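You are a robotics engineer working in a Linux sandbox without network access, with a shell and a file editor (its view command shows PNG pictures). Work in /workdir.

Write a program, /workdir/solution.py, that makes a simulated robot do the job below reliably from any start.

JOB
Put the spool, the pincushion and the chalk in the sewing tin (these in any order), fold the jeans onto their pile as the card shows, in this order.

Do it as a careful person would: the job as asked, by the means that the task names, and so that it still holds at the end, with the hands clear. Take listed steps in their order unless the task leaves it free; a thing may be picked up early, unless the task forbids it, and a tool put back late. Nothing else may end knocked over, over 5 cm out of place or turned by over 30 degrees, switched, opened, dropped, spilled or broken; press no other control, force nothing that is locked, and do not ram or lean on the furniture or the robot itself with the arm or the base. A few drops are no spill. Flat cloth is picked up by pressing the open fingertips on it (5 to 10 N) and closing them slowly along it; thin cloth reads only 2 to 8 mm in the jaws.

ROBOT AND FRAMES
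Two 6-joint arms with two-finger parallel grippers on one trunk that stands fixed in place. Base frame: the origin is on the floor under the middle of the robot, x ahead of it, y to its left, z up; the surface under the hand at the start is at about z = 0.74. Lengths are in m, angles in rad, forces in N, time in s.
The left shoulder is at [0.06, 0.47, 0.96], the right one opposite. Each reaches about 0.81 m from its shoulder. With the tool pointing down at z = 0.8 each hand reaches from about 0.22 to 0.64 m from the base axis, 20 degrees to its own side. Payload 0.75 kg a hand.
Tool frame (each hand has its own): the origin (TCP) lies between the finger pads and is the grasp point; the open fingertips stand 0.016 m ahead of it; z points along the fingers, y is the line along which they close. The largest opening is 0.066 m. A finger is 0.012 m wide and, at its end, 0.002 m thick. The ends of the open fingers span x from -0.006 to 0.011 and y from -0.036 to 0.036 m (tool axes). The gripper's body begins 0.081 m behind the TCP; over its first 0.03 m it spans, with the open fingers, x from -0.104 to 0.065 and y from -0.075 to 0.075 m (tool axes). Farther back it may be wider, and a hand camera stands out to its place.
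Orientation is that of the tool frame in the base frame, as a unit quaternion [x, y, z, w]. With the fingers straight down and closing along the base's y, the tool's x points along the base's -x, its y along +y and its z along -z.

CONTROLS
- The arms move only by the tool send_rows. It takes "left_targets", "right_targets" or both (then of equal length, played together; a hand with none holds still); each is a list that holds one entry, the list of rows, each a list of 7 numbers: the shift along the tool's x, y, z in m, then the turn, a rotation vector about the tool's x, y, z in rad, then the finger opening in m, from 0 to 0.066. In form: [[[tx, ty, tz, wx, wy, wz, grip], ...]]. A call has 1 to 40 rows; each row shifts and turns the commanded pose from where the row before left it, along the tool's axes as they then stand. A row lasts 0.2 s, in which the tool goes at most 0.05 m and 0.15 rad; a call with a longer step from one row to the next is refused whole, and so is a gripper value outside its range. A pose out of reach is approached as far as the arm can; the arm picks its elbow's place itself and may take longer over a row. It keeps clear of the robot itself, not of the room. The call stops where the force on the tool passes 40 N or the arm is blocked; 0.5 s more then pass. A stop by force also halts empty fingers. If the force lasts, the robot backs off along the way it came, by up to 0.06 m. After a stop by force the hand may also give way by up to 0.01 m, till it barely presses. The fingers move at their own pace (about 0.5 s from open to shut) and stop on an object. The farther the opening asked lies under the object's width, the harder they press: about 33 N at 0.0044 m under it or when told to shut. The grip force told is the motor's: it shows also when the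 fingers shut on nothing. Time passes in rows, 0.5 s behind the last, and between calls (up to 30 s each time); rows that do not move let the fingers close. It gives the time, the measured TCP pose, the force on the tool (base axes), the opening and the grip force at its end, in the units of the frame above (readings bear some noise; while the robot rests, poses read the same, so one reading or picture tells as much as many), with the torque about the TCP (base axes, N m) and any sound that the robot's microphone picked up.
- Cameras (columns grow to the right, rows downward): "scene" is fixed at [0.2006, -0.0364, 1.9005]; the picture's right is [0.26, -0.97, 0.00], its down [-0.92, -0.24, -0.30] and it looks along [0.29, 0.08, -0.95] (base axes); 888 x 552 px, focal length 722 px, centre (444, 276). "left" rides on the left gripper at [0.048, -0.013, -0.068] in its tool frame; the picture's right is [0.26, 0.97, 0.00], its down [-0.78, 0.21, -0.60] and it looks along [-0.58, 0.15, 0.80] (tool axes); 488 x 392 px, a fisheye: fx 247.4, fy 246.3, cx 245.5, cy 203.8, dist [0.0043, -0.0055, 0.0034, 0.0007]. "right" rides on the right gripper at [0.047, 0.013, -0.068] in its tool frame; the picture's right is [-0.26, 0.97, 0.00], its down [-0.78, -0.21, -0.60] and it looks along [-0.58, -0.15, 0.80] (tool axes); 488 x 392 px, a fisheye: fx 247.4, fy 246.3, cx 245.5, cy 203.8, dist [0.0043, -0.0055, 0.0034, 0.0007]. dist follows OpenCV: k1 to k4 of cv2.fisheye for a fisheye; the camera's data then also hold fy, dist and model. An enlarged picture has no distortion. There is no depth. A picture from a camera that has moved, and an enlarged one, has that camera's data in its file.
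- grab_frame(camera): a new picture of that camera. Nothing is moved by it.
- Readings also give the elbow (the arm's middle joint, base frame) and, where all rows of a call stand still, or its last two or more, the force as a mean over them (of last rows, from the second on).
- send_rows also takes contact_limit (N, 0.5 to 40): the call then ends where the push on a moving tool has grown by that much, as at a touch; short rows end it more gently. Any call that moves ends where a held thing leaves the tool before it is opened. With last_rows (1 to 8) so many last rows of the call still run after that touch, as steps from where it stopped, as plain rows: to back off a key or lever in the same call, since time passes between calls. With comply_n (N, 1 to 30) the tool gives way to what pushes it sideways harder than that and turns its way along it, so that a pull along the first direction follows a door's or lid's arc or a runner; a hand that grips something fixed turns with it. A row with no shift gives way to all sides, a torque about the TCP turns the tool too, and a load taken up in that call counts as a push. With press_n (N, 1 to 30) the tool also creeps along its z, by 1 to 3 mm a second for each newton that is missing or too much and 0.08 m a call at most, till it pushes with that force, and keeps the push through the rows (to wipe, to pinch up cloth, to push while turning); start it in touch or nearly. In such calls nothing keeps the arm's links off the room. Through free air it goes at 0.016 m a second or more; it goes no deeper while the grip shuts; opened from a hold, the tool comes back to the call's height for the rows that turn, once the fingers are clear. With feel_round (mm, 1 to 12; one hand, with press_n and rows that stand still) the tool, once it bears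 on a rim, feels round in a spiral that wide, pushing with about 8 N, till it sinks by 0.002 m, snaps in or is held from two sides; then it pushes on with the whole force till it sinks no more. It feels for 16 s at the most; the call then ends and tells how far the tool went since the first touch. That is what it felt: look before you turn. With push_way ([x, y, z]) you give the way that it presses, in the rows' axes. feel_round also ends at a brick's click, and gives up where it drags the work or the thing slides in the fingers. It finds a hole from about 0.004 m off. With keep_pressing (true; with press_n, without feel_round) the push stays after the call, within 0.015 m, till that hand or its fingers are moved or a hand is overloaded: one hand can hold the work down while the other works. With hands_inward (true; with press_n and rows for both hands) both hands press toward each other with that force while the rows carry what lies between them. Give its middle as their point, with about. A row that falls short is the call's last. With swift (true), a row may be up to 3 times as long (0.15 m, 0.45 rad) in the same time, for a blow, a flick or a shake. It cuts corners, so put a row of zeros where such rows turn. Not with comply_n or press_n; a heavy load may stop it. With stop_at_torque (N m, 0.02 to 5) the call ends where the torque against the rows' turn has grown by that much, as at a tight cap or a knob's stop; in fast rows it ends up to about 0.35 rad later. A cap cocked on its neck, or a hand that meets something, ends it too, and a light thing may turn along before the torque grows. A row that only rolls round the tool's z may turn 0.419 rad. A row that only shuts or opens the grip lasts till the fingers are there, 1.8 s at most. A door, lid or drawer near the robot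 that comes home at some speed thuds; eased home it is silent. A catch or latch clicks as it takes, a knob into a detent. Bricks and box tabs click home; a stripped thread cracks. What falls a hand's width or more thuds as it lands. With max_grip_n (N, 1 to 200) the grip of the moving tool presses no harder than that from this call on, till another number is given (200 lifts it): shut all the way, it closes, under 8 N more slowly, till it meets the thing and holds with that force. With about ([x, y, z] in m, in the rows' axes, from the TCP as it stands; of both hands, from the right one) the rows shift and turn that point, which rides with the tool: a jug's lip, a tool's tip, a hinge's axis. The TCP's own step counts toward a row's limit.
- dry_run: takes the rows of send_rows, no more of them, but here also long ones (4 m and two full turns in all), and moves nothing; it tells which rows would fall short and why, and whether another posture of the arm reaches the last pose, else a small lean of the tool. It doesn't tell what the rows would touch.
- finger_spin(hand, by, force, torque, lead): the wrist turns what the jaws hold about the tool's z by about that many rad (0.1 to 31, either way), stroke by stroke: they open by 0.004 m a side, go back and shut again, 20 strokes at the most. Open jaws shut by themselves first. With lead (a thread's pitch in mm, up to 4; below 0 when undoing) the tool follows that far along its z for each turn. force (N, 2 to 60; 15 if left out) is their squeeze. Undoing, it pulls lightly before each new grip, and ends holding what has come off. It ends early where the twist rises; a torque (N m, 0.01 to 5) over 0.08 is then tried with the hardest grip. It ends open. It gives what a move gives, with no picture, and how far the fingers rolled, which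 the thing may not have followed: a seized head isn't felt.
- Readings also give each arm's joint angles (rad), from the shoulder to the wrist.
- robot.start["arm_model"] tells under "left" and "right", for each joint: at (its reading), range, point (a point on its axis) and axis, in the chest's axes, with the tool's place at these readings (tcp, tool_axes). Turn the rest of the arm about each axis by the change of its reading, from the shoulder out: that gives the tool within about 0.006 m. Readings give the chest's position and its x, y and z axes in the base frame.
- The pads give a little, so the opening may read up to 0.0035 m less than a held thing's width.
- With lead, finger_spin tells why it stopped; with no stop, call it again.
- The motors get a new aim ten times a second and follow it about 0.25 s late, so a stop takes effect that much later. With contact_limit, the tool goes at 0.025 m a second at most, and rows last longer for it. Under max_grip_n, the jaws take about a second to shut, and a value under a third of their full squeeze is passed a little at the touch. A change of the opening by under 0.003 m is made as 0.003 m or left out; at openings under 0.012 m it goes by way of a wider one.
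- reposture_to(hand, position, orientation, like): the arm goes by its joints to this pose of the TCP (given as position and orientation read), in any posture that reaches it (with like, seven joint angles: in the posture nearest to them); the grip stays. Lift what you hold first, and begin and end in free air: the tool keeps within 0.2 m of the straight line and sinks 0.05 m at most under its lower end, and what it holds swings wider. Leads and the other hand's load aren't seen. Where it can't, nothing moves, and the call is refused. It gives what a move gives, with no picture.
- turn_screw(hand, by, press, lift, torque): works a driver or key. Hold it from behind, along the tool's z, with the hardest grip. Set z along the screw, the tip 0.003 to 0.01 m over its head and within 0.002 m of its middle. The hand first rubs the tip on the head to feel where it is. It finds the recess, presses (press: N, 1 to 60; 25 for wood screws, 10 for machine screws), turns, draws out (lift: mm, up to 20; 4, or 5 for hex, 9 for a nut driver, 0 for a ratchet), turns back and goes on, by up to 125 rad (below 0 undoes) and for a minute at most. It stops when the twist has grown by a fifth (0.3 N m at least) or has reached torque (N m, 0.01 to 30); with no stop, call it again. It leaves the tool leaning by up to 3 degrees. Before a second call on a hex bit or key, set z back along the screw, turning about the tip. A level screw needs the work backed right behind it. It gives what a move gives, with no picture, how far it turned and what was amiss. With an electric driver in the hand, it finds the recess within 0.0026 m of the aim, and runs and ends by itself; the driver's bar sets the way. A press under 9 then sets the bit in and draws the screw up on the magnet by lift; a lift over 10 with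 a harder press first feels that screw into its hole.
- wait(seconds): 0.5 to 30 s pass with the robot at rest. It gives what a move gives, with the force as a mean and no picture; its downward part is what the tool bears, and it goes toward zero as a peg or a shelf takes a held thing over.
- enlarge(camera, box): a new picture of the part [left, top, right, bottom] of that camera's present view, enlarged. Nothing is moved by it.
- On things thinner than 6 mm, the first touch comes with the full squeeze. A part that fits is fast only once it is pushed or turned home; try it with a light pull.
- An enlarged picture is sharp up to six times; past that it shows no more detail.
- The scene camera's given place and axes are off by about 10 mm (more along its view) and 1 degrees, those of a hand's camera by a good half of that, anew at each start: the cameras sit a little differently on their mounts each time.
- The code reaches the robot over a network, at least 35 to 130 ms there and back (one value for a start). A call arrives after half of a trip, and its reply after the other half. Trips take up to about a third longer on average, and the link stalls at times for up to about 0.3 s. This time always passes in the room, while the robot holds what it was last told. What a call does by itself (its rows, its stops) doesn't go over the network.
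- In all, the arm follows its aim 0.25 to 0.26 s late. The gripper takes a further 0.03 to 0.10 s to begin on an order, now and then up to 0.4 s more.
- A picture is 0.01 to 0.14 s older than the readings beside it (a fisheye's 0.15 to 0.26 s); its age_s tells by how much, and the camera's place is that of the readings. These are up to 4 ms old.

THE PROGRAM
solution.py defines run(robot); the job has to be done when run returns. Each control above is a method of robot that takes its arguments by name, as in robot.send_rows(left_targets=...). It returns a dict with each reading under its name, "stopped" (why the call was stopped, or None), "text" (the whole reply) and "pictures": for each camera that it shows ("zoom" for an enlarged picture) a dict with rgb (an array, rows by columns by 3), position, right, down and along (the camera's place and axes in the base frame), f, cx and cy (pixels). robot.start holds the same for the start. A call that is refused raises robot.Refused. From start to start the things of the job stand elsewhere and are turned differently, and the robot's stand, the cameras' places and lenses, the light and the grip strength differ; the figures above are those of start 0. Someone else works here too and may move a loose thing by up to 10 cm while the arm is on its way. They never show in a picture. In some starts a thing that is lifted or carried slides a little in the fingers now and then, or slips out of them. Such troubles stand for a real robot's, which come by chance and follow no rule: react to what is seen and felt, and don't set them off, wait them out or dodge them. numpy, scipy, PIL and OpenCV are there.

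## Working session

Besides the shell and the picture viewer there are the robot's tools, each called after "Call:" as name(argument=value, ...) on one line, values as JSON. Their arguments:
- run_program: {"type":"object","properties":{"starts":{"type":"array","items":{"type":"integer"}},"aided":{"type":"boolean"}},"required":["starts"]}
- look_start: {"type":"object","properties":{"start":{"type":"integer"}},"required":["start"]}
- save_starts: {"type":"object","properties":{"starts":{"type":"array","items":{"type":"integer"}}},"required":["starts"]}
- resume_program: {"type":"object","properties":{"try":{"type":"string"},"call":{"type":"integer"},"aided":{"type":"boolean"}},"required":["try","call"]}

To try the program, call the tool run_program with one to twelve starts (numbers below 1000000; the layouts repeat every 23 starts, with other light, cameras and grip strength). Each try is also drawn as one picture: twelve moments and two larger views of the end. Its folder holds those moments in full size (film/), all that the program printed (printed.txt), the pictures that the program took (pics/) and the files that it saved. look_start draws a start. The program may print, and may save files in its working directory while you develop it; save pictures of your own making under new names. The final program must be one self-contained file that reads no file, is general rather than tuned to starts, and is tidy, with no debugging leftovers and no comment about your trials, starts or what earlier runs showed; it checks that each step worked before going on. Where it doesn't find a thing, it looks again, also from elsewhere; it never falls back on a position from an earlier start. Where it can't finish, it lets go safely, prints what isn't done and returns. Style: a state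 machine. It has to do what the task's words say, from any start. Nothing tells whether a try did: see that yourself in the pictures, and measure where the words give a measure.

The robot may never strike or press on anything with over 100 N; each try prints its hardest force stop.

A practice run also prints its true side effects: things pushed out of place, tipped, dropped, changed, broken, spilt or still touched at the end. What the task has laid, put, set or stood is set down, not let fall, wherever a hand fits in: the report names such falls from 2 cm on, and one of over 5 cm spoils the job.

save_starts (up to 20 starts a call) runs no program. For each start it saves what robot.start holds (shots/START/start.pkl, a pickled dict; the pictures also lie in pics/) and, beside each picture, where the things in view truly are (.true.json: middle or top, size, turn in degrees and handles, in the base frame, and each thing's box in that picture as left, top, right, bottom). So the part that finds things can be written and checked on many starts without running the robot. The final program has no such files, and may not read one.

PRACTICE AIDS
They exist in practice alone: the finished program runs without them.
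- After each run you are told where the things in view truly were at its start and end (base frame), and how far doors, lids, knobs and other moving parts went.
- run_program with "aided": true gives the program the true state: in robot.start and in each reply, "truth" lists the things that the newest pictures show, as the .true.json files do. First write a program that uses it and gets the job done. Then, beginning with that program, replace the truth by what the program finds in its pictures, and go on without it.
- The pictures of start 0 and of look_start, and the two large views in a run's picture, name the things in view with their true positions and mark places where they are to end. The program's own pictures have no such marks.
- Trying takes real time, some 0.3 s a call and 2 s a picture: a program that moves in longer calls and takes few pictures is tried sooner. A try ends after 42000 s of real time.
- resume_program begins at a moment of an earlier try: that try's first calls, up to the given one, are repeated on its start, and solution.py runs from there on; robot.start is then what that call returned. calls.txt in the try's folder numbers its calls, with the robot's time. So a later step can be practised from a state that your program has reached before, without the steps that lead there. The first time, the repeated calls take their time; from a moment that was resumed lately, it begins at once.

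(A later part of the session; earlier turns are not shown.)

```bash
cd /workdir && cat dev/p2_motion.py dev/p3_cloth.py dev/dbg.py dev/e6.py
```

```text
# ---------------------------------------------------------------- moving and looking

class Body:
    """The robot, moved by the true poses of its fingertips: (tip, axes, opening) for each row."""

    def __init__(self, robot):
        self.robot, self.reply = robot, robot.start
        self.arms = {side: Arm(side, robot.start) for side in SIDES}
        self.scene_pose = None

    def pose(self, side):
        arm = self.arms[side]
        place, axes = arm.tool(arm.joints(self.reply))
        return place + axes @ TIP, axes

    def width(self, side):
        return self.reply[side + "_gripper_width"]

    def line(self, side, tip=None, axes=None, grip=None, step=0.04, rows=1, start=None):
        """A straight path of at least so many rows, leaned wherever the reach needs it."""
        arm = self.arms[side]
        tip_from, axes_from = self.pose(side) if start is None else start[:2]
        grip_from = arm.grip if start is None else start[2]
        tip = tip_from if tip is None else np.asarray(tip, float)
        grip = grip_from if grip is None else grip
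        twist = turn_between(axes_from, axes_from if axes is None else arm.within_reach(tip, axes))
        rows = int(np.ceil(max(rows, np.linalg.norm(tip - tip_from) / step, np.linalg.norm(twist) / 0.135)))
        path = []
        for share in np.arange(1, rows + 1) / rows:
            point = tip_from + share * (tip - tip_from)
            path.append((point, arm.within_reach(point, axes_from @ turn(share * twist)),
                         grip_from + share * (grip - grip_from)))
        return path

    def _aims(self, side, path, pressing):
        """What the motors are told along a path. A pressing arm keeps the lag that it has."""
        arm = self.arms[side]
        arm.feel_lag(self.reply)
        before = arm.joints(self.reply)
        aims = [(*arm.aim(before), arm.grip)]
        for tip, axes, grip in path:
            joints = arm.readings_for(tip, axes)
            if not pressing:
                arm.lag = np.clip(arm.lag - 5 * wrap(joints - before, 2 * np.pi), -arm.FRICTION, arm.FRICTION)
            aims.append((*arm.aim(joints), grip))
            before = joints
        return aims

    def follow(self, paths, **options):
        """Play the hands' paths together; give the reason if the robot stopped short."""
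        count = max(map(len, paths.values()))
        poses, rows = {}, {side: [] for side in paths}
        for side, path in paths.items():
            poses[side] = self._aims(side, path, "press_n" in options)
            poses[side] += poses[side][-1:] * (count - len(path))
        for k in range(count):
            steps = {side: (p[k + 1][0] - p[k][0], turn_between(p[k][1], p[k + 1][1])) for side, p in poses.items()}
            parts = int(max(max(np.linalg.norm(s) / 0.0498, np.linalg.norm(t) / 0.1495) for s, t in steps.values())) + 1
            for side, (shift, twist) in steps.items():
                for part in range(parts):
                    axes = poses[side][k][1] @ turn(twist * part / parts)
                    grip = np.clip(poses[side][k + 1][2], 0.0, OPEN)
                    rows[side].append([float(x) for x in (*axes.T @ shift / parts, *twist / parts, grip)])
        for first in range(0, max(map(len, rows.values())), 40):
            batch = {side + "_targets": [r[first:first + 40]] for side, r in rows.items()}
            self.reply = self.robot.send_rows(**batch, **options)
            for side, r in rows.items():
                self.arms[side].grip = r[first:first + 40][-1][-1]
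            if self.reply["stopped"]:
                return self.reply["stopped"]
        return None

    def route(self, side, stops, step=0.04):
        """Straight lines through the stops, each (tip, axes, opening) with None for what stays."""
        path = []
        for stop in stops:
            path += self.line(side, *stop, step=step, start=path[-1] if path else None)
        return path

    def move(self, goals, step=0.04, **options):
        """Straight moves to {side: (tip, axes, opening)}; None keeps a part as it is."""
        return self.follow({side: self.line(side, *goal, step=step) for side, goal in goals.items()}, **options)

    def look(self, camera):
        view = View(self.robot.grab_frame(camera=camera)["pictures"][camera])
        if camera in self.arms:
            arm = self.arms[camera]
            view.joints = arm.joints(self.reply)
            view.place, view.axes = arm.camera(view.joints)
            if arm.fingers is not None:
                view.clear = ~arm.fingers
        elif self.scene_pose is not None:
            view.place, view.axes = self.scene_pose
        return view

    def above(self, side, point, height=0.24, yaw=None):
        """The hand's pose for its camera to see the point from nearly straight above."""
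        arm = self.arms[side]
        yaw = arm.outward(point) if yaw is None else yaw
        camera = at_height(np.asarray(point)[:2] - 0.2 * height * direction(yaw), TABLE + height)
        for lean in range(-10, 60, 2):
            axes = pointing_down(yaw, lean, arm.outward(point))
            tip = camera + axes @ (TIP - arm.mount[0])
            if arm.reaches(tip, axes):
                break
        return tip, axes

    def look_from(self, goals):
        """Go to the poses, let the arms come to rest and take a picture with each hand."""
        paths = {side: self.line(side, tip, axes, OPEN, step=0.044) for side, (tip, axes) in goals.items()}
        self.follow({side: path + path[-1:] for side, path in paths.items()})
        return {side: self.look(side) for side in goals}


# Poses for calibrating, for the left hand (mirrored for the right): tip, yaw, lean, lean's heading.
SURVEY = (
    ((0.36, 0.42, 0.99), -5, 0, 0),
    ((0.33, 0.30, 0.98), -45, 15, 150),
    ((0.50, 0.38, 0.91), -100, 5, 0),
    ((0.52, 0.22, 0.90), -135, 22, -20),
    ((0.42, 0.16, 0.88), -70, 25, 20),
    ((0.33, 0.16, 0.97), 0, 20, -110),
    ((0.31, 0.17, 0.86), 15, 8, -60),
    ((0.42, 0.15, 0.90), 75, 12, -60),
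    ((0.36, 0.24, 0.97), 20, 10, 200),
)


def survey_pose(side, tip, yaw, lean, toward):
    sign = OUTWARD[side]
    return np.array(tip) * [1, sign, 1], pointing_down(sign * yaw, lean, sign * toward)


# ---------------------------------------------------------------- seeing cloth

class Footprint:
    """Where denim lies about the origin of a frame, on a grid, as far as all the views agree."""

    CELL = 0.002

    def __init__(self, views, frame, half, z, without=None):
        self.frame = frame
        self.along, self.across = (np.arange(-h, h, self.CELL) + self.CELL / 2 for h in half)
        self.local = np.stack(np.meshgrid(self.along, self.across, indexing="ij"), -1)
        points = frame.out(self.local)
        denim, self.bare = np.zeros((2, *points.shape[:2]), bool)
        for view in views:
            pixels = view.project(at_height(points, z))
            seen = view.sample(view.clear & (view.light > 25), pixels) > 0.99
            blueness = view.sample(view.blueness, pixels)
            denim |= seen & (blueness > -0.02)
            self.bare |= seen & (blueness <= -0.02)
        denim &= ~self.bare
        if without is not None:
            denim &= ~without(points)
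        labels = ndimage.label(ndimage.binary_opening(denim, iterations=2))[0]
        self.mask = ndimage.binary_fill_holes(labels == np.argmax(np.bincount(labels.ravel(), minlength=2)[1:]) + 1)

    def end(self):
        """The end of the cloth that faces along the frame: its middle, its heading and its width."""
        columns = self.mask.sum(0) > 8
        if columns.sum() < 20:
            return None
        reach = np.where(self.mask, self.along[:, None], -1.0).max(0)[columns] + self.CELL / 2
        across = self.across[columns]
        front = reach > np.percentile(reach, 80) - 0.022
        for _ in range(3):
            slope, offset = np.polyfit(across[front], reach[front], 1)
            front = np.abs(reach - slope * across - offset) < 0.012
        low, high = across[front].min(), across[front].max()
        inner = front & (np.abs(across - (low + high) / 2) < 0.36 * (high - low))
        slope, offset = np.polyfit(across[inner], reach[inner], 1)
        middle = self.frame.out([offset + slope * (low + high) / 2, (low + high) / 2])
        return middle, self.frame.yaw - np.degrees(np.arctan(slope)), high - low + self.CELL


import pickle, time
np.set_printoptions(precision=4, suppress=True, linewidth=170)
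LOG = open('log.txt', 'w'); PICS = []
def say(*a): print(*a, file=LOG, flush=True)
class Tap:
    def __init__(s, robot): s.robot = robot; s.start = robot.start; s.Refused = robot.Refused; s.truth = robot.start.get('truth', []); s.t0 = time.time()
    def __getattr__(s, name):
        def call(**kw):
            r = getattr(s.robot, name)(**kw)
            if 'truth' in r:
                s.truth = r['truth']
                for t in s.truth:
                    if t['name'] == 'folded jeans' and t['centre'][2] > 0.77: s.pile = t
            if name == 'send_rows':
                extra = [l[:220] for l in r['text'].split('\n') if l and not l.startswith(('clock', 'left_', 'right_', 'chest', 'truth', 'left joints', 'right joints'))]
                if r['stopped'] or extra: say('      !', str(r['stopped'])[:150], extra)
            return r
        return call
def show(b, tag, sides=SIDES, J=None):
    for h in sides:
        p, R = b.pose(h); q = p if J is None else np.r_[J.into(p), p[2]]
        say(f"{tag:9s} t={b.reply['clock']:.1f}/{time.time()-b.robot.t0:.0f} {h[0]} {q} z={np.round(R[:,2],2)} F={b.reply[h+'_ft_force']} w={b.width(h)} g={b.reply[h+'_grip_force']}")
def truth(b, tag, J=None):
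    for t in b.robot.truth:
        if t['name'] == 'blue jeans':
            c = np.array(t['own_corners'] + [t['neck'], t['centre']])
            if J is not None: c[:, :2] = J.into(c)
            c[:, 2] -= TABLE
            say(f'{tag:9s} JEANS', np.round(c * 1000).astype(int).tolist(), 'top', t['top_z'], 'open', t['lies_open'])
def keep(tag, v):
    PICS.append((tag, dict(rgb=v.rgb, place=v.place, axes=v.axes, focal=v.focal, centre=v.centre, fisheye=v.fisheye, clear=np.packbits(v.clear), joints=v.joints)))
    return v
def zoom(b, tag, point, size=0.25):
    v = View(b.robot.start['pictures']['scene']) if not hasattr(b, 'sv') else b.sv
    if b.scene_pose is not None: v.place, v.axes = b.scene_pose
    c = v.project(np.array(point, float)); r = size / np.linalg.norm(v.place - point) * v.focal[0]
    box = [int(np.clip(c[0] - r, 0, 850)), int(np.clip(c[1] - r * .62, 0, 520)), int(np.clip(c[0] + r, 30, 888)), int(np.clip(c[1] + r * .62, 30, 552))]
    z = View(b.robot.enlarge(camera='scene', box=box)['pictures']['zoom']); z.place, z.axes = v.place, v.axes
    return keep(tag, z)
def dump(**extra): pickle.dump((PICS, extra), open('pics.pkl', 'wb'))
def variant(robot): return KEYS[tuple(np.round(robot.start['pictures']['scene']['position'], 2))]
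def dev_calibrate(b):
    views = {h: [] for h in SIDES}
    b.move({h: (np.r_[b.pose(h)[0][:2], 0.99],) for h in SIDES})
    for pose in SURVEY:
        for h, v in b.look_from({h: survey_pose(h, *pose) for h in SIDES}).items(): views[h].append(v)
    J, share = calibrate_arms(list(b.arms.values()), views)
    b.scene_pose = calibrate_scene(View(b.robot.start['pictures']['scene']), J)
    for h in SIDES:
        for i, v in enumerate(views[h]): keep(f'cal{i}{h[0]}', v)
    say('calibrated', share, J.origin, J.yaw); truth(b, 'start', J)
    pickle.dump(({h: (a.errors, a.mount, a.fingers) for h, a in b.arms.items()}, J.origin, J.yaw, b.scene_pose), open('cal.pkl', 'wb'))
    return J, views
# hem/waist depth, bundle depth, bundle tilt, bundle press, drape lean
VAR=[(.035,.045,14,8,0),(.035,.045,30,8,20),(.035,.040,45,8,20),(.028,.035,14,8,20),(.028,.035,30,8,0),(.028,.030,45,8,0),
     (.042,.052,14,8,20),(.042,.045,22,12,0),(.035,.030,22,8,20),(.035,.052,22,6,20)]
def edge_at(v):
    o=HALF[11:-1]; return float(np.interp(v,o[:,1],o[:,0]))
def flat(v): return np.r_[v[:2],0.0]
def pinch_axes(arm,point,inward,yaw_off,tilt):
    best=None
    for twist in (0,-8,8,-16,16,-24,24,-32,32):
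        for lean in range(0,36,2):
            if best and lean+0.7*abs(twist)>=best[0]: break
            yaw=inward+twist+yaw_off; tow=yaw if np.cos(np.radians(yaw-arm.outward(point)))>0 else yaw+180
            R=leaning(tilt,inward+twist)@pointing_down(yaw,lean,tow)
            if arm.reaches(at_height(point+0.008*direction(arm.outward(point)),TABLE-0.004),R): best=(lean+0.7*abs(twist),R,inward+twist); break
    return best[1:]
def pinch(b,grips,tag,press=6):
    plan={}
    for h,(edge,inward,yaw_off,depth,tilt,thick) in grips.items():
        w=min(OPEN,(depth+0.011)/np.cos(np.radians(tilt))); inner=edge+direction(inward)*depth
        R,inward=pinch_axes(b.arms[h],inner-direction(inward)*w/2,inward,yaw_off,tilt); d=direction(inward)
        c=inner-d*w/2*np.cos(np.radians(tilt))
        if tilt>20: c=edge-d*0.008+d*w/2*np.cos(np.radians(tilt))
        plan[h]=(c,R,w,d,TABLE+max(thick,w/2*np.sin(np.radians(tilt)))+0.003,tilt,depth,edge)
    b.follow({h:b.route(h,[(at_height(c,z+0.05),R,w)])+b.line(h,at_height(c,z),R,w,step=0.02,start=(at_height(c,z+0.05),R,w)) for h,(c,R,w,d,z,*_) in plan.items()}); show(b,tag+'near'); say('   aim',{h:(p[0],p[4]) for h,p in plan.items()})
    b.follow({h:b.line(h,rows=3) for h in plan},press_n=press); show(b,tag+'press',plan)
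    paths={}
    for h,(c,R,w,d,z,tilt,depth,edge) in plan.items():
        p=b.pose(h)[0]; gap=0.006 if tilt<10 else 0.018
        goal=at_height(edge+d*(depth-gap/2+0.007),p[2]-(w-gap)/2*np.sin(np.radians(tilt))) if tilt>10 else p+flat(d)*((w-gap)/2+0.007)
        paths[h]=b.line(h,goal,grip=0.0,rows=6)
    b.follow({h:p+p[-1:] for h,p in paths.items()},press_n=press); show(b,tag+'pinch',plan)
    for h in plan: keep(tag+'pinch'+h[0],b.look(h))
def release(b,ways,tag,sweep=0.055):
    b.follow({h:[(b.pose(h)[0]-flat(d)*0.004,b.pose(h)[1],0.032 if b.width(h)<0.014 else 0.05)] for h,d in ways.items()}); show(b,tag+'open',ways)
    for h in ways: keep(tag+'open'+h[0],b.look(h))
    paths={}
    for h,d in ways.items():
        p,R=b.pose(h); q=p+flat(d)*sweep; q[0]=max(q[0],0.232)
        paths[h]=b.route(h,[(q,),(q+[0,0,0.07],)],step=0.025)
    b.follow(paths); show(b,tag+'away',ways)
def arc(b,h,end,profile,R1,floor=TABLE):
    p,R0=b.pose(h); tw=turn_between(R0,R1); stops=[]
    for s,z in profile: stops.append((at_height(p+s*(at_height(end,0)-p),floor+z),R0@turn(s*tw),0.0))
    return b.route(h,stops,step=0.036)
def see_end(b,h,point,out,z,tag,yaw=0,views=None,without=None):
    v=keep(tag,views[h] if views else b.look_from({h:b.above(h,point,yaw=yaw)})[h])
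    e=Footprint([v],Frame(point,out),(0.09,0.12),z,without).end(); say(tag,'expected',point,out,'found',e); return e
def run(robot):
    b=Body(Tap(robot)); depth,bdepth,btilt,bpress,dlean=VAR[variant(robot)]; say(VAR[variant(robot)])
    try:
        J,_=dev_calibrate(b); W=lambda uv,z: at_height(J.out(uv),z); pile=b.robot.pile; PF=Frame(pile['centre'],pile['yaw']+90)
        on_pile=lambda p:(np.abs(PF.into(p))<[0.125,0.098]).all(-1)
        # leg on leg
        E={'left':(edge_at(0.55),0.55,195,0.028),'right':(0.188,0.03,180,0.024)}
        pinch(b,{h:(J.out(e[:2]),J.yaw+e[2],90*OUTWARD[h],e[3],3,0.008) for h,e in E.items()},'L'); truth(b,'Lpinch',J)
        paths={}
        for h,e in E.items():
            r=e[0]-e[3]; end=J.out((-r-0.010,e[1]-0.007*(h=='left'))); end[0]=max(end[0],0.235)
            prof=[(0.1,0.4),(0.3,0.72),(0.5,0.75),(0.7,0.55),(0.875,0.3)] if h=='left' else [(0.1,0.35),(0.25,0.62),(0.45,0.6),(0.675,0.42),(0.875,0.25)]
            p,R0=b.pose(h); R1=pointing_down(J.yaw-90*OUTWARD[h]-(15 if h=='left' else 0)); tw=turn_between(R0,R1)
            k=np.array([(0,0)]+[(s,0.008+z*r) for s,z in prof]+[(1,0.02)]); t=np.linspace(0,1,len(k)); paths[h]=[]
            for x in np.arange(1,13)/12:
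                s,z=np.interp(x,t,k[:,0]),np.interp(x,t,k[:,1]); q=at_height(p+s*(at_height(end,0)-p),TABLE+z)
                paths[h].append((q,b.arms[h].within_reach(q,R0@turn(x*tw)),0.0))
            say('   aim',h,end)
        b.follow(paths); show(b,'Ldown')
        release(b,{h:direction(J.yaw+180) for h in SIDES},'L')
        hem,waist=J.out((-0.135,0)),J.out((-0.063,LENGTH))
        vs=b.look_from({'left':b.above('left',waist,yaw=0),'right':b.above('right',hem,yaw=0)})
        hem,_,_=see_end(b,'right',hem,J.yaw-90,0.748,'hem',views=vs,without=on_pile); waist,_,_=see_end(b,'left',waist,J.yaw+90,0.748,'waist',views=vs)
        zoom(b,'legs',W((-0.08,0.32),0.76),0.38); truth(b,'legs',J)
        K=Frame(waist,heading(waist-hem)-heading([0.072,LENGTH])); d=K.axes[:,1]
        # hem third
        pinch(b,{'right':(hem,K.yaw+90,-90,depth,5,0.012)},'H')
        land=K.out((-0.055,-0.304-depth+0.008)); drag=0
        while not b.arms['right'].reaches(at_height(land+d*(0.02-drag),0.76),pointing_down(0,6,60)): drag+=0.005
        p=b.pose('right')[0]; say('   drag',drag)
        b.follow({'right':b.route('right',[(at_height(p[:2]+d*(0.02-drag/2),0.80),),(at_height(p[:2]+d*((0.045-drag) if drag else 0.08),0.86),pointing_down(K.yaw))],step=0.03),
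                  'left':b.line('left',*b.above('left',waist-d*drag,yaw=0))}); show(b,'Hlift')
        waist,_,_=see_end(b,'left',waist-d*drag,K.yaw+90,0.748,'waist2',views={'left':b.look('left')}); K=Frame(waist,K.yaw); truth(b,'Hlift',J)
        land=K.out((-0.055,-0.304-depth+0.008)); say('   aim',land)
        b.follow({'right':arc(b,'right',land,[(0.3,0.125),(0.55,0.095),(0.8,0.055),(1,0.028)],pointing_down(K.yaw))}); show(b,'Hdown')
        release(b,{'right':d},'H')
        fold=K.out((-0.057,-0.474))
        vs=b.look_from({'left':b.above('left',waist,yaw=0),'right':b.above('right',fold,yaw=0)})
        fold,_,_=see_end(b,'right',fold,K.yaw-90,0.752,'fold',views=vs,without=on_pile); waist,_,_=see_end(b,'left',waist,K.yaw+90,0.748,'waist3',views=vs)
        zoom(b,'hemfold',W((-0.08,0.4),0.76),0.3); truth(b,'hemfold',J)
        K=Frame(fold,heading(waist-fold)-heading([0.057,0.474])); d=K.axes[:,1]
        # waist third
        pinch(b,{'left':(waist,K.yaw-90,90,depth,5,0.012)},'W')
        land=K.out((0.05,depth-0.008)); drag=0
        while not b.arms['left'].reaches(at_height(land+d*(drag-0.02),0.77),pointing_down(0,6,-60)): drag+=0.005
        p=b.pose('left')[0]; say('   drag',drag)
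        b.follow({'left':b.route('left',[(at_height(p[:2]-d*0.03,0.82),),(at_height(p[:2]-d*(0.085 if drag else 0.11),0.91),),(at_height(p[:2]-d*((0.09-drag) if drag else 0.13),0.92),pointing_down(K.yaw))],step=0.03),
                  'right':b.line('right',*b.above('right',fold+d*drag*0.7-d*0.03,yaw=0))}); show(b,'Wlift')
        fold,_,_=see_end(b,'right',fold+d*drag,K.yaw-90,0.752,'fold2',views={'right':b.look('right')},without=on_pile); K=Frame(fold,K.yaw); truth(b,'Wlift',J)
        zoom(b,'Wlift',at_height(fold+d*0.2,0.78),0.3)
        land=K.out((0.05,depth-0.008)); say('   aim',land)
        b.follow({'left':arc(b,'left',land,[(0.35,0.175),(0.6,0.125),(0.82,0.07),(1,0.037)],pointing_down(K.yaw)),'right':b.line('right',[0.36,-0.3,0.93],pointing_down(20))}); show(b,'Wdown')
        release(b,{'left':-d},'W')
        mid=K.out((0.025,0.115))
        b.move({'left':([0.36,0.36,0.95],pointing_down(-20))})
        keep('bundle_l',b.look_from({'left':b.above('left',mid,0.3)})['left'])
        b.follow({'left':b.line('left',[0.36,0.42,0.97],pointing_down(-40),OPEN)})
        end,out,width=see_end(b,'right',K.out((0.025,0)),K.yaw-90,0.756,'bundle_r',without=on_pile)
        zoom(b,'bundle',at_height(mid,0.76),0.2); truth(b,'bundle',J)
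        # onto the pile
        pinch(b,{'right':(end,K.yaw+90,-90,bdepth,btilt,0.022)},'B',bpress); zoom(b,'Bpinch',at_height(mid,0.76),0.2)
        p=b.pose('right')[0]
        b.follow({'right':b.route('right',[(at_height(p[:2]+d*0.03,0.84),),(at_height(p[:2]+d*0.08,0.96),pointing_down(K.yaw)),(at_height(p[:2]+d*0.06,1.04),)],step=0.035)}); show(b,'Blift')
        keep('Bliftl',b.look_from({'left':(np.array([0.38,0.40,0.97]),pointing_down(-90,35,-90))})['left']); zoom(b,'Blift',at_height(p,0.92),0.25)
        e=PF.axes[:,0]; R=pointing_down(PF.yaw+90)
        b.follow({'right':b.route('right',[(at_height(PF.out((-0.10,0.1)),1.05),R),(at_height(PF.out((-0.11,0)),1.04),R)],step=0.035)}); show(b,'Bover')
        zoom(b,'Bover',at_height(PF.origin,0.9),0.25)
        R1=leaning(dlean,PF.yaw+180)@R; land=PF.out((0.115-bdepth+0.008,0))
        b.follow({'right':arc(b,'right',land,[(0.12,0.21),(0.4,0.155),(0.7,0.09),(0.9,0.05),(1,0.03)],R1,0.79)}); show(b,'Bdown'); say('   aim',land)
        zoom(b,'Bdown',at_height(PF.origin,0.8),0.2)
        release(b,{'right':e},'B',0.07)
        keep('final',b.look_from({'right':b.above('right',PF.origin,0.36)})['right'])
        keep('side',b.look_from({'right':(at_height(PF.out((0,0.24)),0.86),pointing_down(PF.yaw-90,15,PF.yaw-90))})['right'])
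        zoom(b,'finalz',at_height(PF.origin,0.8),0.2); truth(b,'final',PF)
    except Exception:
        import traceback; say(traceback.format_exc())
    finally:
        dump(J=(J.origin,J.yaw),P=(PF.origin,PF.yaw))
```

```bash
cd /workdir && cat tmp/see.py && cat runs/010_start16/log.txt | cut -c1-210 && ls runs/010_start16
```

```text
"""see.py cols width run:tag[,tag..] ...   tag@z -> orthophoto in the jeans frame"""
import sys,pickle,glob
exec(open('/workdir/dev/p1_base.py').read())
from PIL import Image, ImageDraw
def load(run):
    P,extra=pickle.load(open(glob.glob(f'/workdir/runs/{run}*/pics.pkl' if '_' not in run else f'/workdir/runs/{run}/pics.pkl')[0],'rb')); out={}
    for tag,d in P:
        pic=dict(rgb=d['rgb'],position=d['place'],right=d['axes'][:,0],down=d['axes'][:,1],along=d['axes'][:,2],f=d['focal'][0],fy=d['focal'][1],cx=d['centre'][0]+.5,cy=d['centre'][1]+.5)
        if d['fisheye'] is not None: pic.update(model='fisheye',dist=d['fisheye'])
        v=View(pic); v.clear=np.unpackbits(d['clear'])[:v.light.size].reshape(v.light.shape).astype(bool); v.joints=d['joints']
        k=tag;i=1
        while k in out: i+=1;k=f'{tag}#{i}'
        out[k]=v
    return out,extra
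def ortho(v,J,z,box=(-0.23,0.05,-0.04,0.69),res=0.001):
    U,V=np.meshgrid(np.arange(box[1],box[0],-res),np.arange(box[3],box[2],-res),indexing='ij')
    u=v.project(at_height(J.out(np.stack([U,V],-1)),z)).astype(np.float32)
    return cv2.remap(v.rgb,u[...,0],u[...,1],cv2.INTER_CUBIC)
def tile(ims,cols,w,out='/workdir/tmp/t.png'):
    ims=[(n,Image.fromarray(i)) for n,i in ims]; ims=[(n,i.resize((w,int(i.height*w/i.width)),Image.LANCZOS)) for n,i in ims]
    rows=[ims[i:i+cols] for i in range(0,len(ims),cols)]; W=Image.new('RGB',(w*cols,sum(max(i.height for _,i in r) for r in rows))); y=0
    for r in rows:
        for j,(n,i) in enumerate(r): ImageDraw.Draw(i).text((3,3),n,fill=(255,0,0)); W.paste(i,(j*w,y))
        y+=max(i.height for _,i in r)
    W.save(out)
if __name__=='__main__':
    ims=[]
    for a in sys.argv[3:]:
        runs,tags=a.split(':'); num,starts=runs.split('/')
        for s in starts.split(','):
            vs,extra=load(f'{num}_start{s}')
            for t in tags.split(','):
                k=t.split('@')[0]
                if k not in vs: ims.append((f'{s} {t} none',np.zeros((10,40,3),np.uint8))); continue
                ims.append((f'{s} {t}',ortho(vs[k],Frame(*extra['J']),float(t.split('@')[1])) if '@' in t else vs[k].rgb))
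    tile(ims,int(sys.argv[1]),int(sys.argv[2]))
(0.042, 0.045, 22, 12, 0)
calibrated 0.6994609164420486 [ 0.4857 -0.2716] -1.922066697903947
start     JEANS [[-185, 0, 9], [190, 2, 9], [127, 646, 8], [-124, 644, 11], [0, 646, 2], [2, 321, 4]] top 0.759 open 1.0
Lnear     t=28.2/62 l [0.6469 0.281  0.7479] z=[ 0.13 -0.34 -0.93] F=[-2.4, 0.3, 3.3] w=0.0391 g=0.0
Lnear     t=28.2/62 r [ 0.6625 -0.2601  0.7477] z=[ 0.22  0.41 -0.89] F=[-8.7, -1.7, 1.5] w=0.035 g=0.0
   aim {'left': (array([0.6489, 0.2761]), 0.751), 'right': (array([ 0.6652, -0.2568]), 0.751)}
Lpress    t=29.4/90 l [0.6482 0.2808 0.7421] z=[ 0.13 -0.34 -0.93] F=[-16.8, 3.9, 9.9] w=0.0388 g=0.0
Lpress    t=29.4/90 r [ 0.6675 -0.2581  0.7418] z=[ 0.23  0.41 -0.88] F=[-12.4, -3.3, 5.0] w=0.035 g=0.0
Lpinch    t=31.4/148 l [0.6383 0.2704 0.7437] z=[ 0.16 -0.35 -0.92] F=[13.5, -0.9, 7.7] w=0.0031 g=29.9
Lpinch    t=31.4/148 r [ 0.6642 -0.2518  0.741 ] z=[ 0.25  0.41 -0.87] F=[9.3, 0.1, 7.8] w=0.0034 g=29.8
Lpinch    JEANS [[-187, 4, 9], [179, 21, 1], [141, 632, 7], [-109, 646, 11], [15, 645, 2], [9, 322, 4]] top 0.759 open 1.0
   aim left [0.3669 0.2757]
   aim right [ 0.3128 -0.2357]
Ldown     t=34.9/255 l [0.3693 0.2701 0.7676] z=[ 0.03 -0.   -1.  ] F=[1.7, -0.9, 1.5] w=0.0031 g=30.3
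Ldown     t=34.9/255 r [ 0.3126 -0.2285  0.7678] z=[ 0.02  0.01 -1.  ] F=[1.5, 1.2, 1.9] w=0.0034 g=30.3
Lopen     t=35.7/281 l [0.372  0.2702 0.7643] z=[ 0.02 -0.   -1.  ] F=[-5.9, 3.2, 1.7] w=0.0323 g=0.1
Lopen     t=35.7/281 r [ 0.3142 -0.2298  0.7649] z=[ 0.02 -0.01 -1.  ] F=[-4.4, -3.5, 1.6] w=0.0323 g=0.1
Laway     t=37.7/339 l [0.3163 0.2719 0.834 ] z=[ 0.02  0.   -1.  ] F=[-0.2, -0.3, -5.3] w=0.0323 g=0.0
Laway     t=37.7/339 r [ 0.2607 -0.2279  0.8344] z=[ 0.02 -0.01 -1.  ] F=[0.7, -0.3, -4.5] w=0.0323 g=0.1
hem expected [ 0.3508 -0.267 ] -91.92206669790394 found (array([ 0.3349, -0.2634]), np.float64(-94.25095912404369), np.float64(0.10400000000000009))
waist expected [0.4444 0.3742] 88.07793330209606 found (array([0.4292, 0.3713]), np.float64(91.45330476871365), np.float64(0.13800000000000012))
legs      JEANS [[-188, 4, 7], [-198, 29, 18], [-149, 633, 8], [-110, 647, 8], [-21, 643, 26], [-108, 321, 7]] top 0.766 open 0.55
Hnear     t=43.6/350 l [0.4257 0.3942 0.888 ] z=[-0.18  0.05 -0.98] F=[-7.0, 1.7, -0.5] w=0.0643 g=0.0
Hnear     t=43.6/350 r [ 0.3336 -0.2501  0.751 ] z=[-0.01  0.08 -1.  ] F=[1.9, 0.4, 2.3] w=0.0534 g=0.1
   aim {'right': (array([ 0.3355, -0.2479]), 0.755)}
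Hpress    t=44.8/365 r [ 0.333  -0.2502  0.7434] z=[-0.01  0.08 -1.  ] F=[0.3, -0.7, 2.6] w=0.0534 g=0.1
Hpinch    t=46.8/427 r [ 0.3359 -0.2221  0.7414] z=[-0.    0.08 -1.  ] F=[-3.9, -6.5, 8.8] w=0.0037 g=23.1
   drag 0
Hlift     t=48.7/487 l [0.4101 0.3879 0.8888] z=[-0.17  0.05 -0.98] F=[8.0, -1.1, -1.9] w=0.0643 g=0.0
Hlift     t=48.7/487 r [ 0.3352 -0.1371  0.8653] z=[ 0.    0.01 -1.  ] F=[-4.8, -5.4, -1.5] w=0.0037 g=23.0
waist2 expected [0.4292 0.3713] 87.92513230478279 found (array([0.4303, 0.3718]), np.float64(91.11070593058103), np.float64(0.14200000000000013))
Hlift     JEANS [[-159, 102, 130], [-190, 110, 127], [-149, 633, 8], [-110, 647, 8], [-21, 643, 25], [-108, 332, 21]] top 0.889 open 0.49
   aim [0.3631 0.036 ]
Hdown     t=51.0/549 l [0.4102 0.3879 0.8885] z=[-0.17  0.05 -0.98] F=[7.0, -1.9, -0.8] w=0.0643 g=0.1
Hdown     t=51.0/549 r [0.3641 0.0314 0.7625] z=[-0.   -0.01 -1.  ] F=[-6.7, -12.6, 1.6] w=0.0037 g=23.4
Hopen     t=52.3/571 r [0.3615 0.0271 0.7564] z=[-0.01 -0.02 -1.  ] F=[8.6, 15.6, -3.5] w=0.0316 g=0.0
Haway     t=54.1/591 r [0.364  0.0798 0.8201] z=[ 0.08  0.14 -0.99] F=[0.7, 2.0, -3.6] w=0.0316 g=0.0
fold expected [ 0.3561 -0.0998] -92.07486769521721 found (array([ 0.3669, -0.1071]), np.float64(-96.64325903368137), np.float64(0.13400000000000012))
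waist3 expected [0.4303 0.3718] 87.92513230478279 found (array([0.4293, 0.3717]), np.float64(91.53955669198615), np.float64(0.14200000000000013))
hemfold   JEANS [[-152, 304, 36], [-178, 314, 17], [-149, 633, 8], [-110, 647, 8], [-21, 643, 26], [-105, 361, 9]] top 0.781 open 0.43
Wnear     t=58.0/597 l [0.4274 0.3575 0.7528] z=[-0.01 -0.08 -1.  ] F=[2.0, -0.6, 2.1] w=0.053 g=0.0
Wnear     t=58.0/597 r [ 0.3429 -0.125   0.8944] z=[-0.11 -0.14 -0.98] F=[6.3, 6.1, -0.9] w=0.066 g=0.0
   aim {'left': (array([0.4291, 0.3562]), 0.755)}
Wpress    t=59.2/610 l [0.4279 0.3575 0.7459] z=[-0.   -0.08 -1.  ] F=[1.7, 0.1, 3.4] w=0.0527 g=0.2
Wpinch    t=61.2/639 l [0.4289 0.3325 0.7465] z=[-0.   -0.08 -1.  ] F=[-4.1, 5.6, 8.2] w=0.0068 g=17.0
   drag 0.05999999999999999
Wlift     t=63.6/668 l [0.4258 0.2943 0.9241] z=[ 0.   -0.01 -1.  ] F=[7.5, -3.3, -1.4] w=0.0044 g=30.1
Wlift     t=63.6/668 r [ 0.3519 -0.1195  0.8932] z=[-0.12 -0.14 -0.98] F=[-5.5, -6.3, -0.7] w=0.066 g=0.2
fold2 expected [ 0.3675 -0.0471] -90.56459267930549 found (array([ 0.3544, -0.0547]), np.float64(-95.3817657310903), np.float64(0.09000000000000008))
Wlift     JEANS [[-149, 355, 35], [-175, 364, 16], [-147, 569, 205], [-100, 584, 198], [-36, 600, 197], [-103, 397, 42]] top 0.951 open 0.34
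   aim [ 0.4047 -0.0212]
Wdown     t=67.0/706 l [ 0.4038 -0.0149  0.7729] z=[ 0.02 -0.01 -1.  ] F=[-6.3, 10.1, 1.3] w=0.0044 g=30.2
Wdown     t=67.0/706 r [ 0.3588 -0.3014  0.9258] z=[ 0. -0. -1.] F=[6.7, 4.5, 1.6] w=0.066 g=0.1
Wopen     t=68.3/721 l [ 0.4014 -0.0133  0.7685] z=[ 0.02 -0.02 -1.  ] F=[10.7, -16.4, 0.8] w=0.0326 g=0.1
Waway     t=70.2/742 l [ 0.4023 -0.0697  0.8457] z=[ 0.13 -0.18 -0.97] F=[1.0, -1.1, -5.0] w=0.0326 g=0.0
bundle_r expected [ 0.3794 -0.0549] -90.56459267930549 found (array([ 0.3934, -0.0597]), np.float64(-95.76534725361523), np.float64(0.16400000000000015))
bundle    JEANS [[-147, 318, 27], [-177, 362, 9], [-156, 229, 35], [-123, 233, 43], [-29, 219, 26], [-105, 326, 15]] top 0.795 open 0.23
Bnear     t=82.0/760 l [0.3603 0.4215 0.969 ] z=[-0.01  0.01 -1.  ] F=[3.8, -0.2, 0.2] w=0.0656 g=0.1
Bnear     t=82.0/760 r [ 0.3922 -0.0435  0.7593] z=[-0.    0.36 -0.93] F=[1.3, 0.8, 3.0] w=0.0598 g=0.0
   aim {'right': (array([ 0.3935, -0.0397]), 0.765)}
Bpress    t=83.2/774 r [ 0.3939 -0.0435  0.7496] z=[-0.    0.36 -0.93] F=[-11.9, -13.9, 17.2] w=0.0609 g=2.3
Bpinch    t=85.7/815 r [ 0.4038 -0.0133  0.7516] z=[ 0.02  0.38 -0.92] F=[-1.5, -6.0, 15.2] w=0.0163 g=29.5
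Blift     t=88.7/860 l [0.3597 0.4216 0.9684] z=[-0.01  0.01 -1.  ] F=[3.0, -1.2, 0.6] w=0.0656 g=0.1
Blift     t=88.7/860 r [0.3946 0.0508 1.0523] z=[ 0.24  0.36 -0.9 ] F=[8.0, 13.5, 1.1] w=0.0133 g=29.4
Bover     t=95.3/927 l [0.3797 0.401  0.9693] z=[ 0.   -0.57 -0.82] F=[-4.9, -1.1, -1.0] w=0.0656 g=0.1
Bover     t=95.3/927 r [ 0.2982 -0.4266  1.0344] z=[-0.01 -0.01 -1.  ] F=[5.5, 0.5, 1.4] w=0.0129 g=29.3
Bdown     t=98.1/957 l [0.3799 0.401  0.9695] z=[ 0.   -0.57 -0.82] F=[-2.4, -1.4, -0.8] w=0.0656 g=0.0
Bdown     t=98.1/957 r [ 0.4817 -0.3853  0.8212] z=[-0. -0. -1.] F=[-5.4, -1.3, 3.2] w=0.0129 g=29.0
   aim [ 0.4813 -0.3888]
Bopen     t=99.5/971 r [ 0.4804 -0.3852  0.8214] z=[ 0.01  0.   -1.  ] F=[7.7, 2.1, -2.6] w=0.032 g=0.2
Baway     t=101.5/988 r [ 0.5485 -0.371   0.8886] z=[-0. -0. -1.] F=[1.2, 0.4, -3.7] w=0.032 g=0.1
final     JEANS [[-5, -60, 77], [-15, -74, 61], [111, -50, 89], [111, -22, 95], [115, 73, 63], [17, -8, 66]] top 0.841 open 0.23
cal.pkl
calls.txt
film
film.png
log.txt
pics
pics.pkl
printed.txt
solution.py
```

```bash
cd /workdir && for s in 0 4 5 7 8 10 11 16 18 20; do echo "== $s"; grep -E "^\(|^legs|^Hpress|^Hpinch|^Hlift +JEANS|^hem exp|aim \{'right'" runs/010_start$s/log.txt | head -7 | cut -c1-170; done; python3 tmp/see.py 5 330 010/0,4,5,7,8,10,11,16,18,20:hem
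```

```text
== 0
(0.035, 0.045, 14, 8, 0)
hem expected [ 0.3331 -0.3264] -90.85103294317213 found (array([ 0.3311, -0.3246]), np.float64(-91.67853234508966), np.float64(0.1080000000000001))
legs      JEANS [[-189, 7, 8], [-168, 25, 25], [-142, 631, 23], [-120, 650, 8], [-17, 648, 22], [-105, 323, 7]] top 0.768 open 0.52
   aim {'right': (array([ 0.3312, -0.3126]), 0.755)}
Hpress    t=43.2/277 r [ 0.3281 -0.3138  0.7462] z=[-0.01  0.08 -1.  ] F=[0.7, 0.3, 1.8] w=0.0464 g=0.0
Hpinch    t=45.1/338 r [ 0.3269 -0.289   0.7424] z=[-0.01  0.08 -1.  ] F=[-4.3, -4.6, 6.7] w=0.0034 g=4.2
Hlift     JEANS [[-187, 6, 8], [-184, 127, 123], [-142, 631, 23], [-120, 650, 8], [-17, 648, 22], [-105, 329, 14]] top 0.881 open 0.52
== 4
(0.035, 0.045, 30, 8, 20)
hem expected [ 0.3263 -0.3515] -92.20303423956213 found (array([ 0.3253, -0.3514]), np.float64(-92.20303423956213), np.float64(0.1060000000000001))
legs      JEANS [[-192, 0, 8], [-180, 12, 25], [-139, 630, 30], [-127, 644, 8], [-16, 644, 19], [-111, 319, 7]] top 0.77 open 0.51
   aim {'right': (array([ 0.3257, -0.3394]), 0.755)}
Hpress    t=46.6/297 r [ 0.3236 -0.3409  0.7461] z=[-0.01  0.08 -1.  ] F=[0.9, 0.9, 2.8] w=0.0458 g=0.0
Hpinch    t=48.6/345 r [ 0.3239 -0.3182  0.7428] z=[-0.    0.08 -1.  ] F=[-4.2, -4.6, 7.7] w=0.0061 g=7.9
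Hlift     JEANS [[-190, 0, 8], [-188, 108, 125], [-139, 631, 29], [-127, 644, 8], [-16, 644, 19], [-111, 325, 13]] top 0.875 open 0.51
== 5
(0.035, 0.04, 45, 8, 20)
hem expected [ 0.3099 -0.2762] -89.65560421510612 found (array([ 0.3079, -0.2744]), np.float64(-90.68993801732871), np.float64(0.1080000000000001))
legs      JEANS [[-194, -1, 8], [-181, 6, 25], [-128, 629, 27], [-113, 640, 8], [-3, 637, 20], [-107, 315, 7]] top 0.768 open 0.51
   aim {'right': (array([ 0.3078, -0.2624]), 0.755)}
Hpress    t=46.0/280 r [ 0.3046 -0.2659  0.745 ] z=[-0.01  0.08 -1.  ] F=[0.7, 1.0, 2.5] w=0.0465 g=0.1
Hpinch    t=48.5/360 r [ 0.308  -0.2407  0.7447] z=[-0.    0.08 -1.  ] F=[-0.8, -3.8, 7.2] w=0.0035 g=33.1
Hlift     JEANS [[-159, 75, 117], [-183, 98, 133], [-128, 629, 27], [-113, 640, 8], [-3, 637, 20], [-107, 324, 20]] top 0.88 open 0.46
== 7
(0.028, 0.035, 14, 8, 20)
hem expected [ 0.2401 -0.2544] -93.65998544859437 found (array([ 0.2521, -0.2548]), np.float64(-92.62177647652433), np.float64(0.13200000000000012))
legs      JEANS [[-191, 2, 9], [-155, 8, 18], [-123, 634, 32], [-124, 645, 9], [-4, 645, 11], [-99, 321, 7]] top 0.772 open 0.57
   aim {'right': (array([ 0.2525, -0.2463]), 0.755)}
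Hpress    t=44.2/276 r [ 0.2488 -0.2492  0.7467] z=[-0.01  0.08 -1.  ] F=[1.0, 0.8, 2.8] w=0.0396 g=0.1
Hpinch    t=46.1/338 r [ 0.2502 -0.2305  0.7447] z=[-0.01  0.08 -1.  ] F=[-1.7, -5.9, 15.0] w=0.0039 g=31.6
Hlift     JEANS [[-191, 2, 9], [-158, 113, 135], [-123, 634, 31], [-124, 645, 9], [-4, 645, 11], [-99, 326, 14]] top 0.879 open 0.56
== 8
(0.028, 0.035, 30, 8, 0)
hem expected [ 0.2843 -0.2225] -90.15775938771685 found (array([ 0.2803, -0.2229]), np.float64(-95.11072647594291), np.float64(0.1080000000000001))
legs      JEANS [[-189, 1, 7], [-183, 8, 26], [-135, 627, 29], [-119, 645, 8], [-12, 642, 24], [-106, 318, 7]] top 0.77 open 0.51
   aim {'right': (array([ 0.2804, -0.2144]), 0.755)}
Hpress    t=45.0/323 r [ 0.2783 -0.2195  0.7453] z=[-0.01  0.07 -1.  ] F=[0.8, 0.8, 2.7] w=0.0389 g=0.1
Hpinch    t=47.0/376 r [ 0.2789 -0.1977  0.743 ] z=[-0.01  0.08 -1.  ] F=[-3.8, -6.1, 9.5] w=0.0067 g=10.8
Hlift     JEANS [[-187, 1, 9], [-191, 45, 121], [-136, 628, 26], [-120, 645, 8], [-12, 642, 24], [-106, 320, 16]] top 0.879 open 0.51
== 10
(0.028, 0.03, 45, 8, 0)
hem expected [ 0.2887 -0.2722] -89.8938434196844 found (array([ 0.2867, -0.2702]), np.float64(-90.15193077102059), np.float64(0.10400000000000009))
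legs      JEANS [[-194, 2, 8], [-187, 14, 22], [-144, 635, 17], [-118, 645, 8], [-16, 643, 22], [-108, 321, 7]] top 0.765 open 0.51
   aim {'right': (array([ 0.2865, -0.2617]), 0.755)}
Hpress    t=43.2/308 r [ 0.2849 -0.2634  0.7474] z=[-0.    0.08 -1.  ] F=[1.9, 0.7, 3.1] w=0.0396 g=0.1
Hpinch    t=45.1/356 r [ 0.2833 -0.2445  0.7426] z=[-0.01  0.08 -1.  ] F=[-4.6, -5.6, 11.4] w=0.0052 g=6.0
Hlift     JEANS [[-194, 3, 8], [-165, 80, 122], [-145, 635, 17], [-118, 645, 8], [-16, 643, 22], [-108, 324, 12]] top 0.876 open 0.51
== 11
(0.042, 0.052, 14, 8, 20)
hem expected [ 0.324  -0.2545] -94.07458889726345 found (array([ 0.3201, -0.2531]), np.float64(-97.53732883994007), np.float64(0.1080000000000001))
legs      JEANS [[-189, 6, 7], [-185, 8, 25], [-145, 632, 8], [-107, 647, 8], [-18, 643, 25], [-107, 320, 7]] top 0.766 open 0.54
   aim {'right': (array([ 0.3209, -0.2376]), 0.755)}
Hpress    t=47.4/344 r [ 0.3159 -0.2395  0.7435] z=[-0.01  0.08 -1.  ] F=[1.3, 0.6, 3.3] w=0.0528 g=0.0
Hpinch    t=49.3/403 r [ 0.3188 -0.2134  0.7413] z=[-0.01  0.08 -1.  ] F=[-4.8, -5.5, 8.6] w=0.0084 g=5.4
Hlift     JEANS [[-163, 87, 123], [-186, 104, 137], [-145, 632, 8], [-107, 647, 8], [-18, 643, 25], [-107, 330, 20]] top 0.888 open 0.5
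== 16
(0.042, 0.045, 22, 12, 0)
hem expected [ 0.3508 -0.267 ] -91.92206669790394 found (array([ 0.3349, -0.2634]), np.float64(-94.25095912404369), np.float64(0.10400000000000009))
legs      JEANS [[-188, 4, 7], [-198, 29, 18], [-149, 633, 8], [-110, 647, 8], [-21, 643, 26], [-108, 321, 7]] top 0.766 open 0.55
   aim {'right': (array([ 0.3355, -0.2479]), 0.755)}
Hpress    t=44.8/365 r [ 0.333  -0.2502  0.7434] z=[-0.01  0.08 -1.  ] F=[0.3, -0.7, 2.6] w=0.0534 g=0.1
Hpinch    t=46.8/427 r [ 0.3359 -0.2221  0.7414] z=[-0.    0.08 -1.  ] F=[-3.9, -6.5, 8.8] w=0.0037 g=23.1
Hlift     JEANS [[-159, 102, 130], [-190, 110, 127], [-149, 633, 8], [-110, 647, 8], [-21, 643, 25], [-108, 332, 21]] top 0.889 open 0.49
== 18
(0.035, 0.03, 22, 8, 20)
hem expected [ 0.3058 -0.3784] -88.85269700355786 found (array([ 0.2997, -0.3761]), np.float64(-90.48855812982238), np.float64(0.1080000000000001))
legs      JEANS [[-195, 3, 7], [-200, 10, 22], [-147, 630, 8], [-109, 643, 8], [-20, 638, 26], [-108, 317, 7]] top 0.766 open 0.53
   aim {'right': (array([ 0.2993, -0.3641]), 0.755)}
Hpress    t=48.1/358 r [ 0.2956 -0.3678  0.7462] z=[-0.01  0.08 -1.  ] F=[1.3, -0.5, 4.2] w=0.0465 g=0.0
Hpinch    t=50.1/418 r [ 0.2924 -0.3444  0.742 ] z=[-0.02  0.08 -1.  ] F=[-5.6, -3.9, 9.1] w=0.0026 g=32.6
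Hlift     JEANS [[-194, 3, 8], [-201, 108, 132], [-147, 630, 8], [-109, 643, 8], [-20, 638, 26], [-108, 323, 14]] top 0.882 open 0.53
== 20
(0.035, 0.052, 22, 6, 20)
hem expected [ 0.3241 -0.342 ] -88.53096776500554 found (array([ 0.32  , -0.3392]), np.float64(-90.63158796527405), np.float64(0.1120000000000001))
legs      JEANS [[-194, -4, 7], [-192, 6, 24], [-145, 628, 7], [-108, 637, 8], [-18, 633, 26], [-109, 312, 7]] top 0.768 open 0.54
   aim {'right': (array([ 0.3195, -0.3272]), 0.755)}
Hpress    t=45.2/313 r [ 0.3136 -0.329   0.7447] z=[-0.02  0.08 -1.  ] F=[0.7, -0.1, 3.4] w=0.0461 g=0.0
Hpinch    t=47.2/376 r [ 0.3119 -0.3064  0.741 ] z=[-0.02  0.07 -1.  ] F=[-3.9, -5.6, 9.0] w=0.0026 g=33.1
Hlift     JEANS [[-192, -4, 8], [-194, 104, 134], [-145, 628, 7], [-108, 637, 8], [-18, 633, 26], [-109, 318, 14]] top 0.881 open 0.54
```

View /workdir/tmp/t.png

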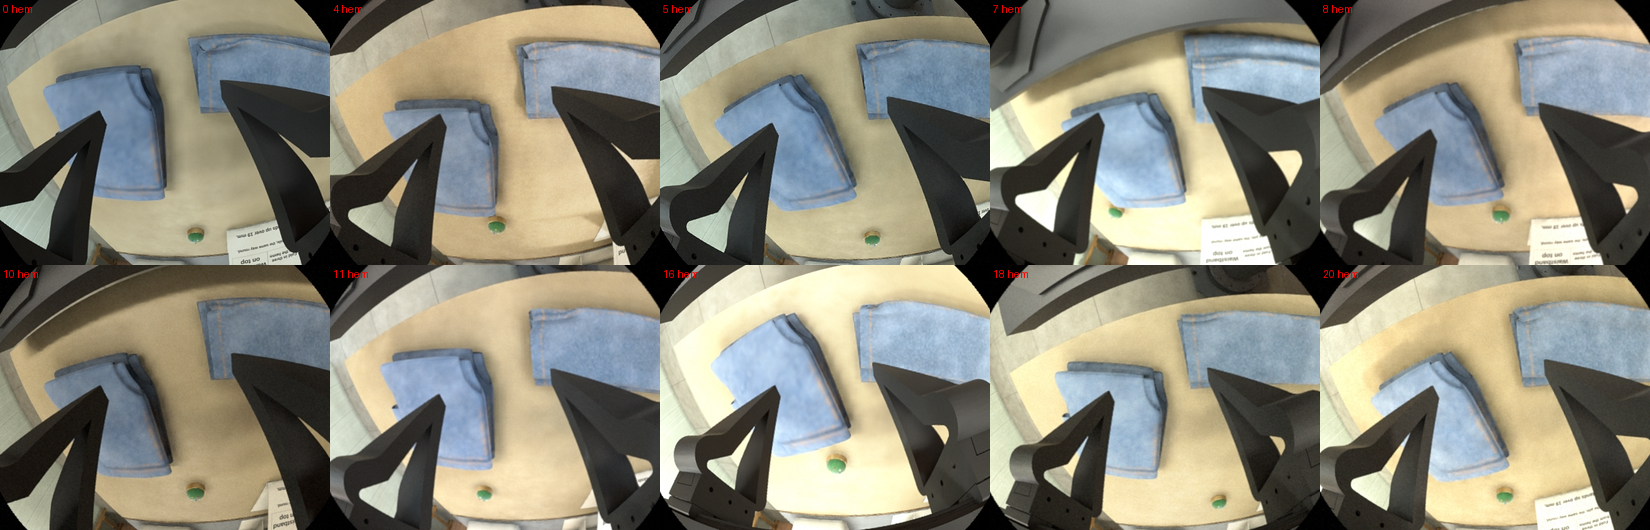

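```bash
cd /workdir && python3 tmp/see.py 5 390 010/0,4,5,7,8,10,11,16,18,20:Hpinchr
```

```text
(no output)
```

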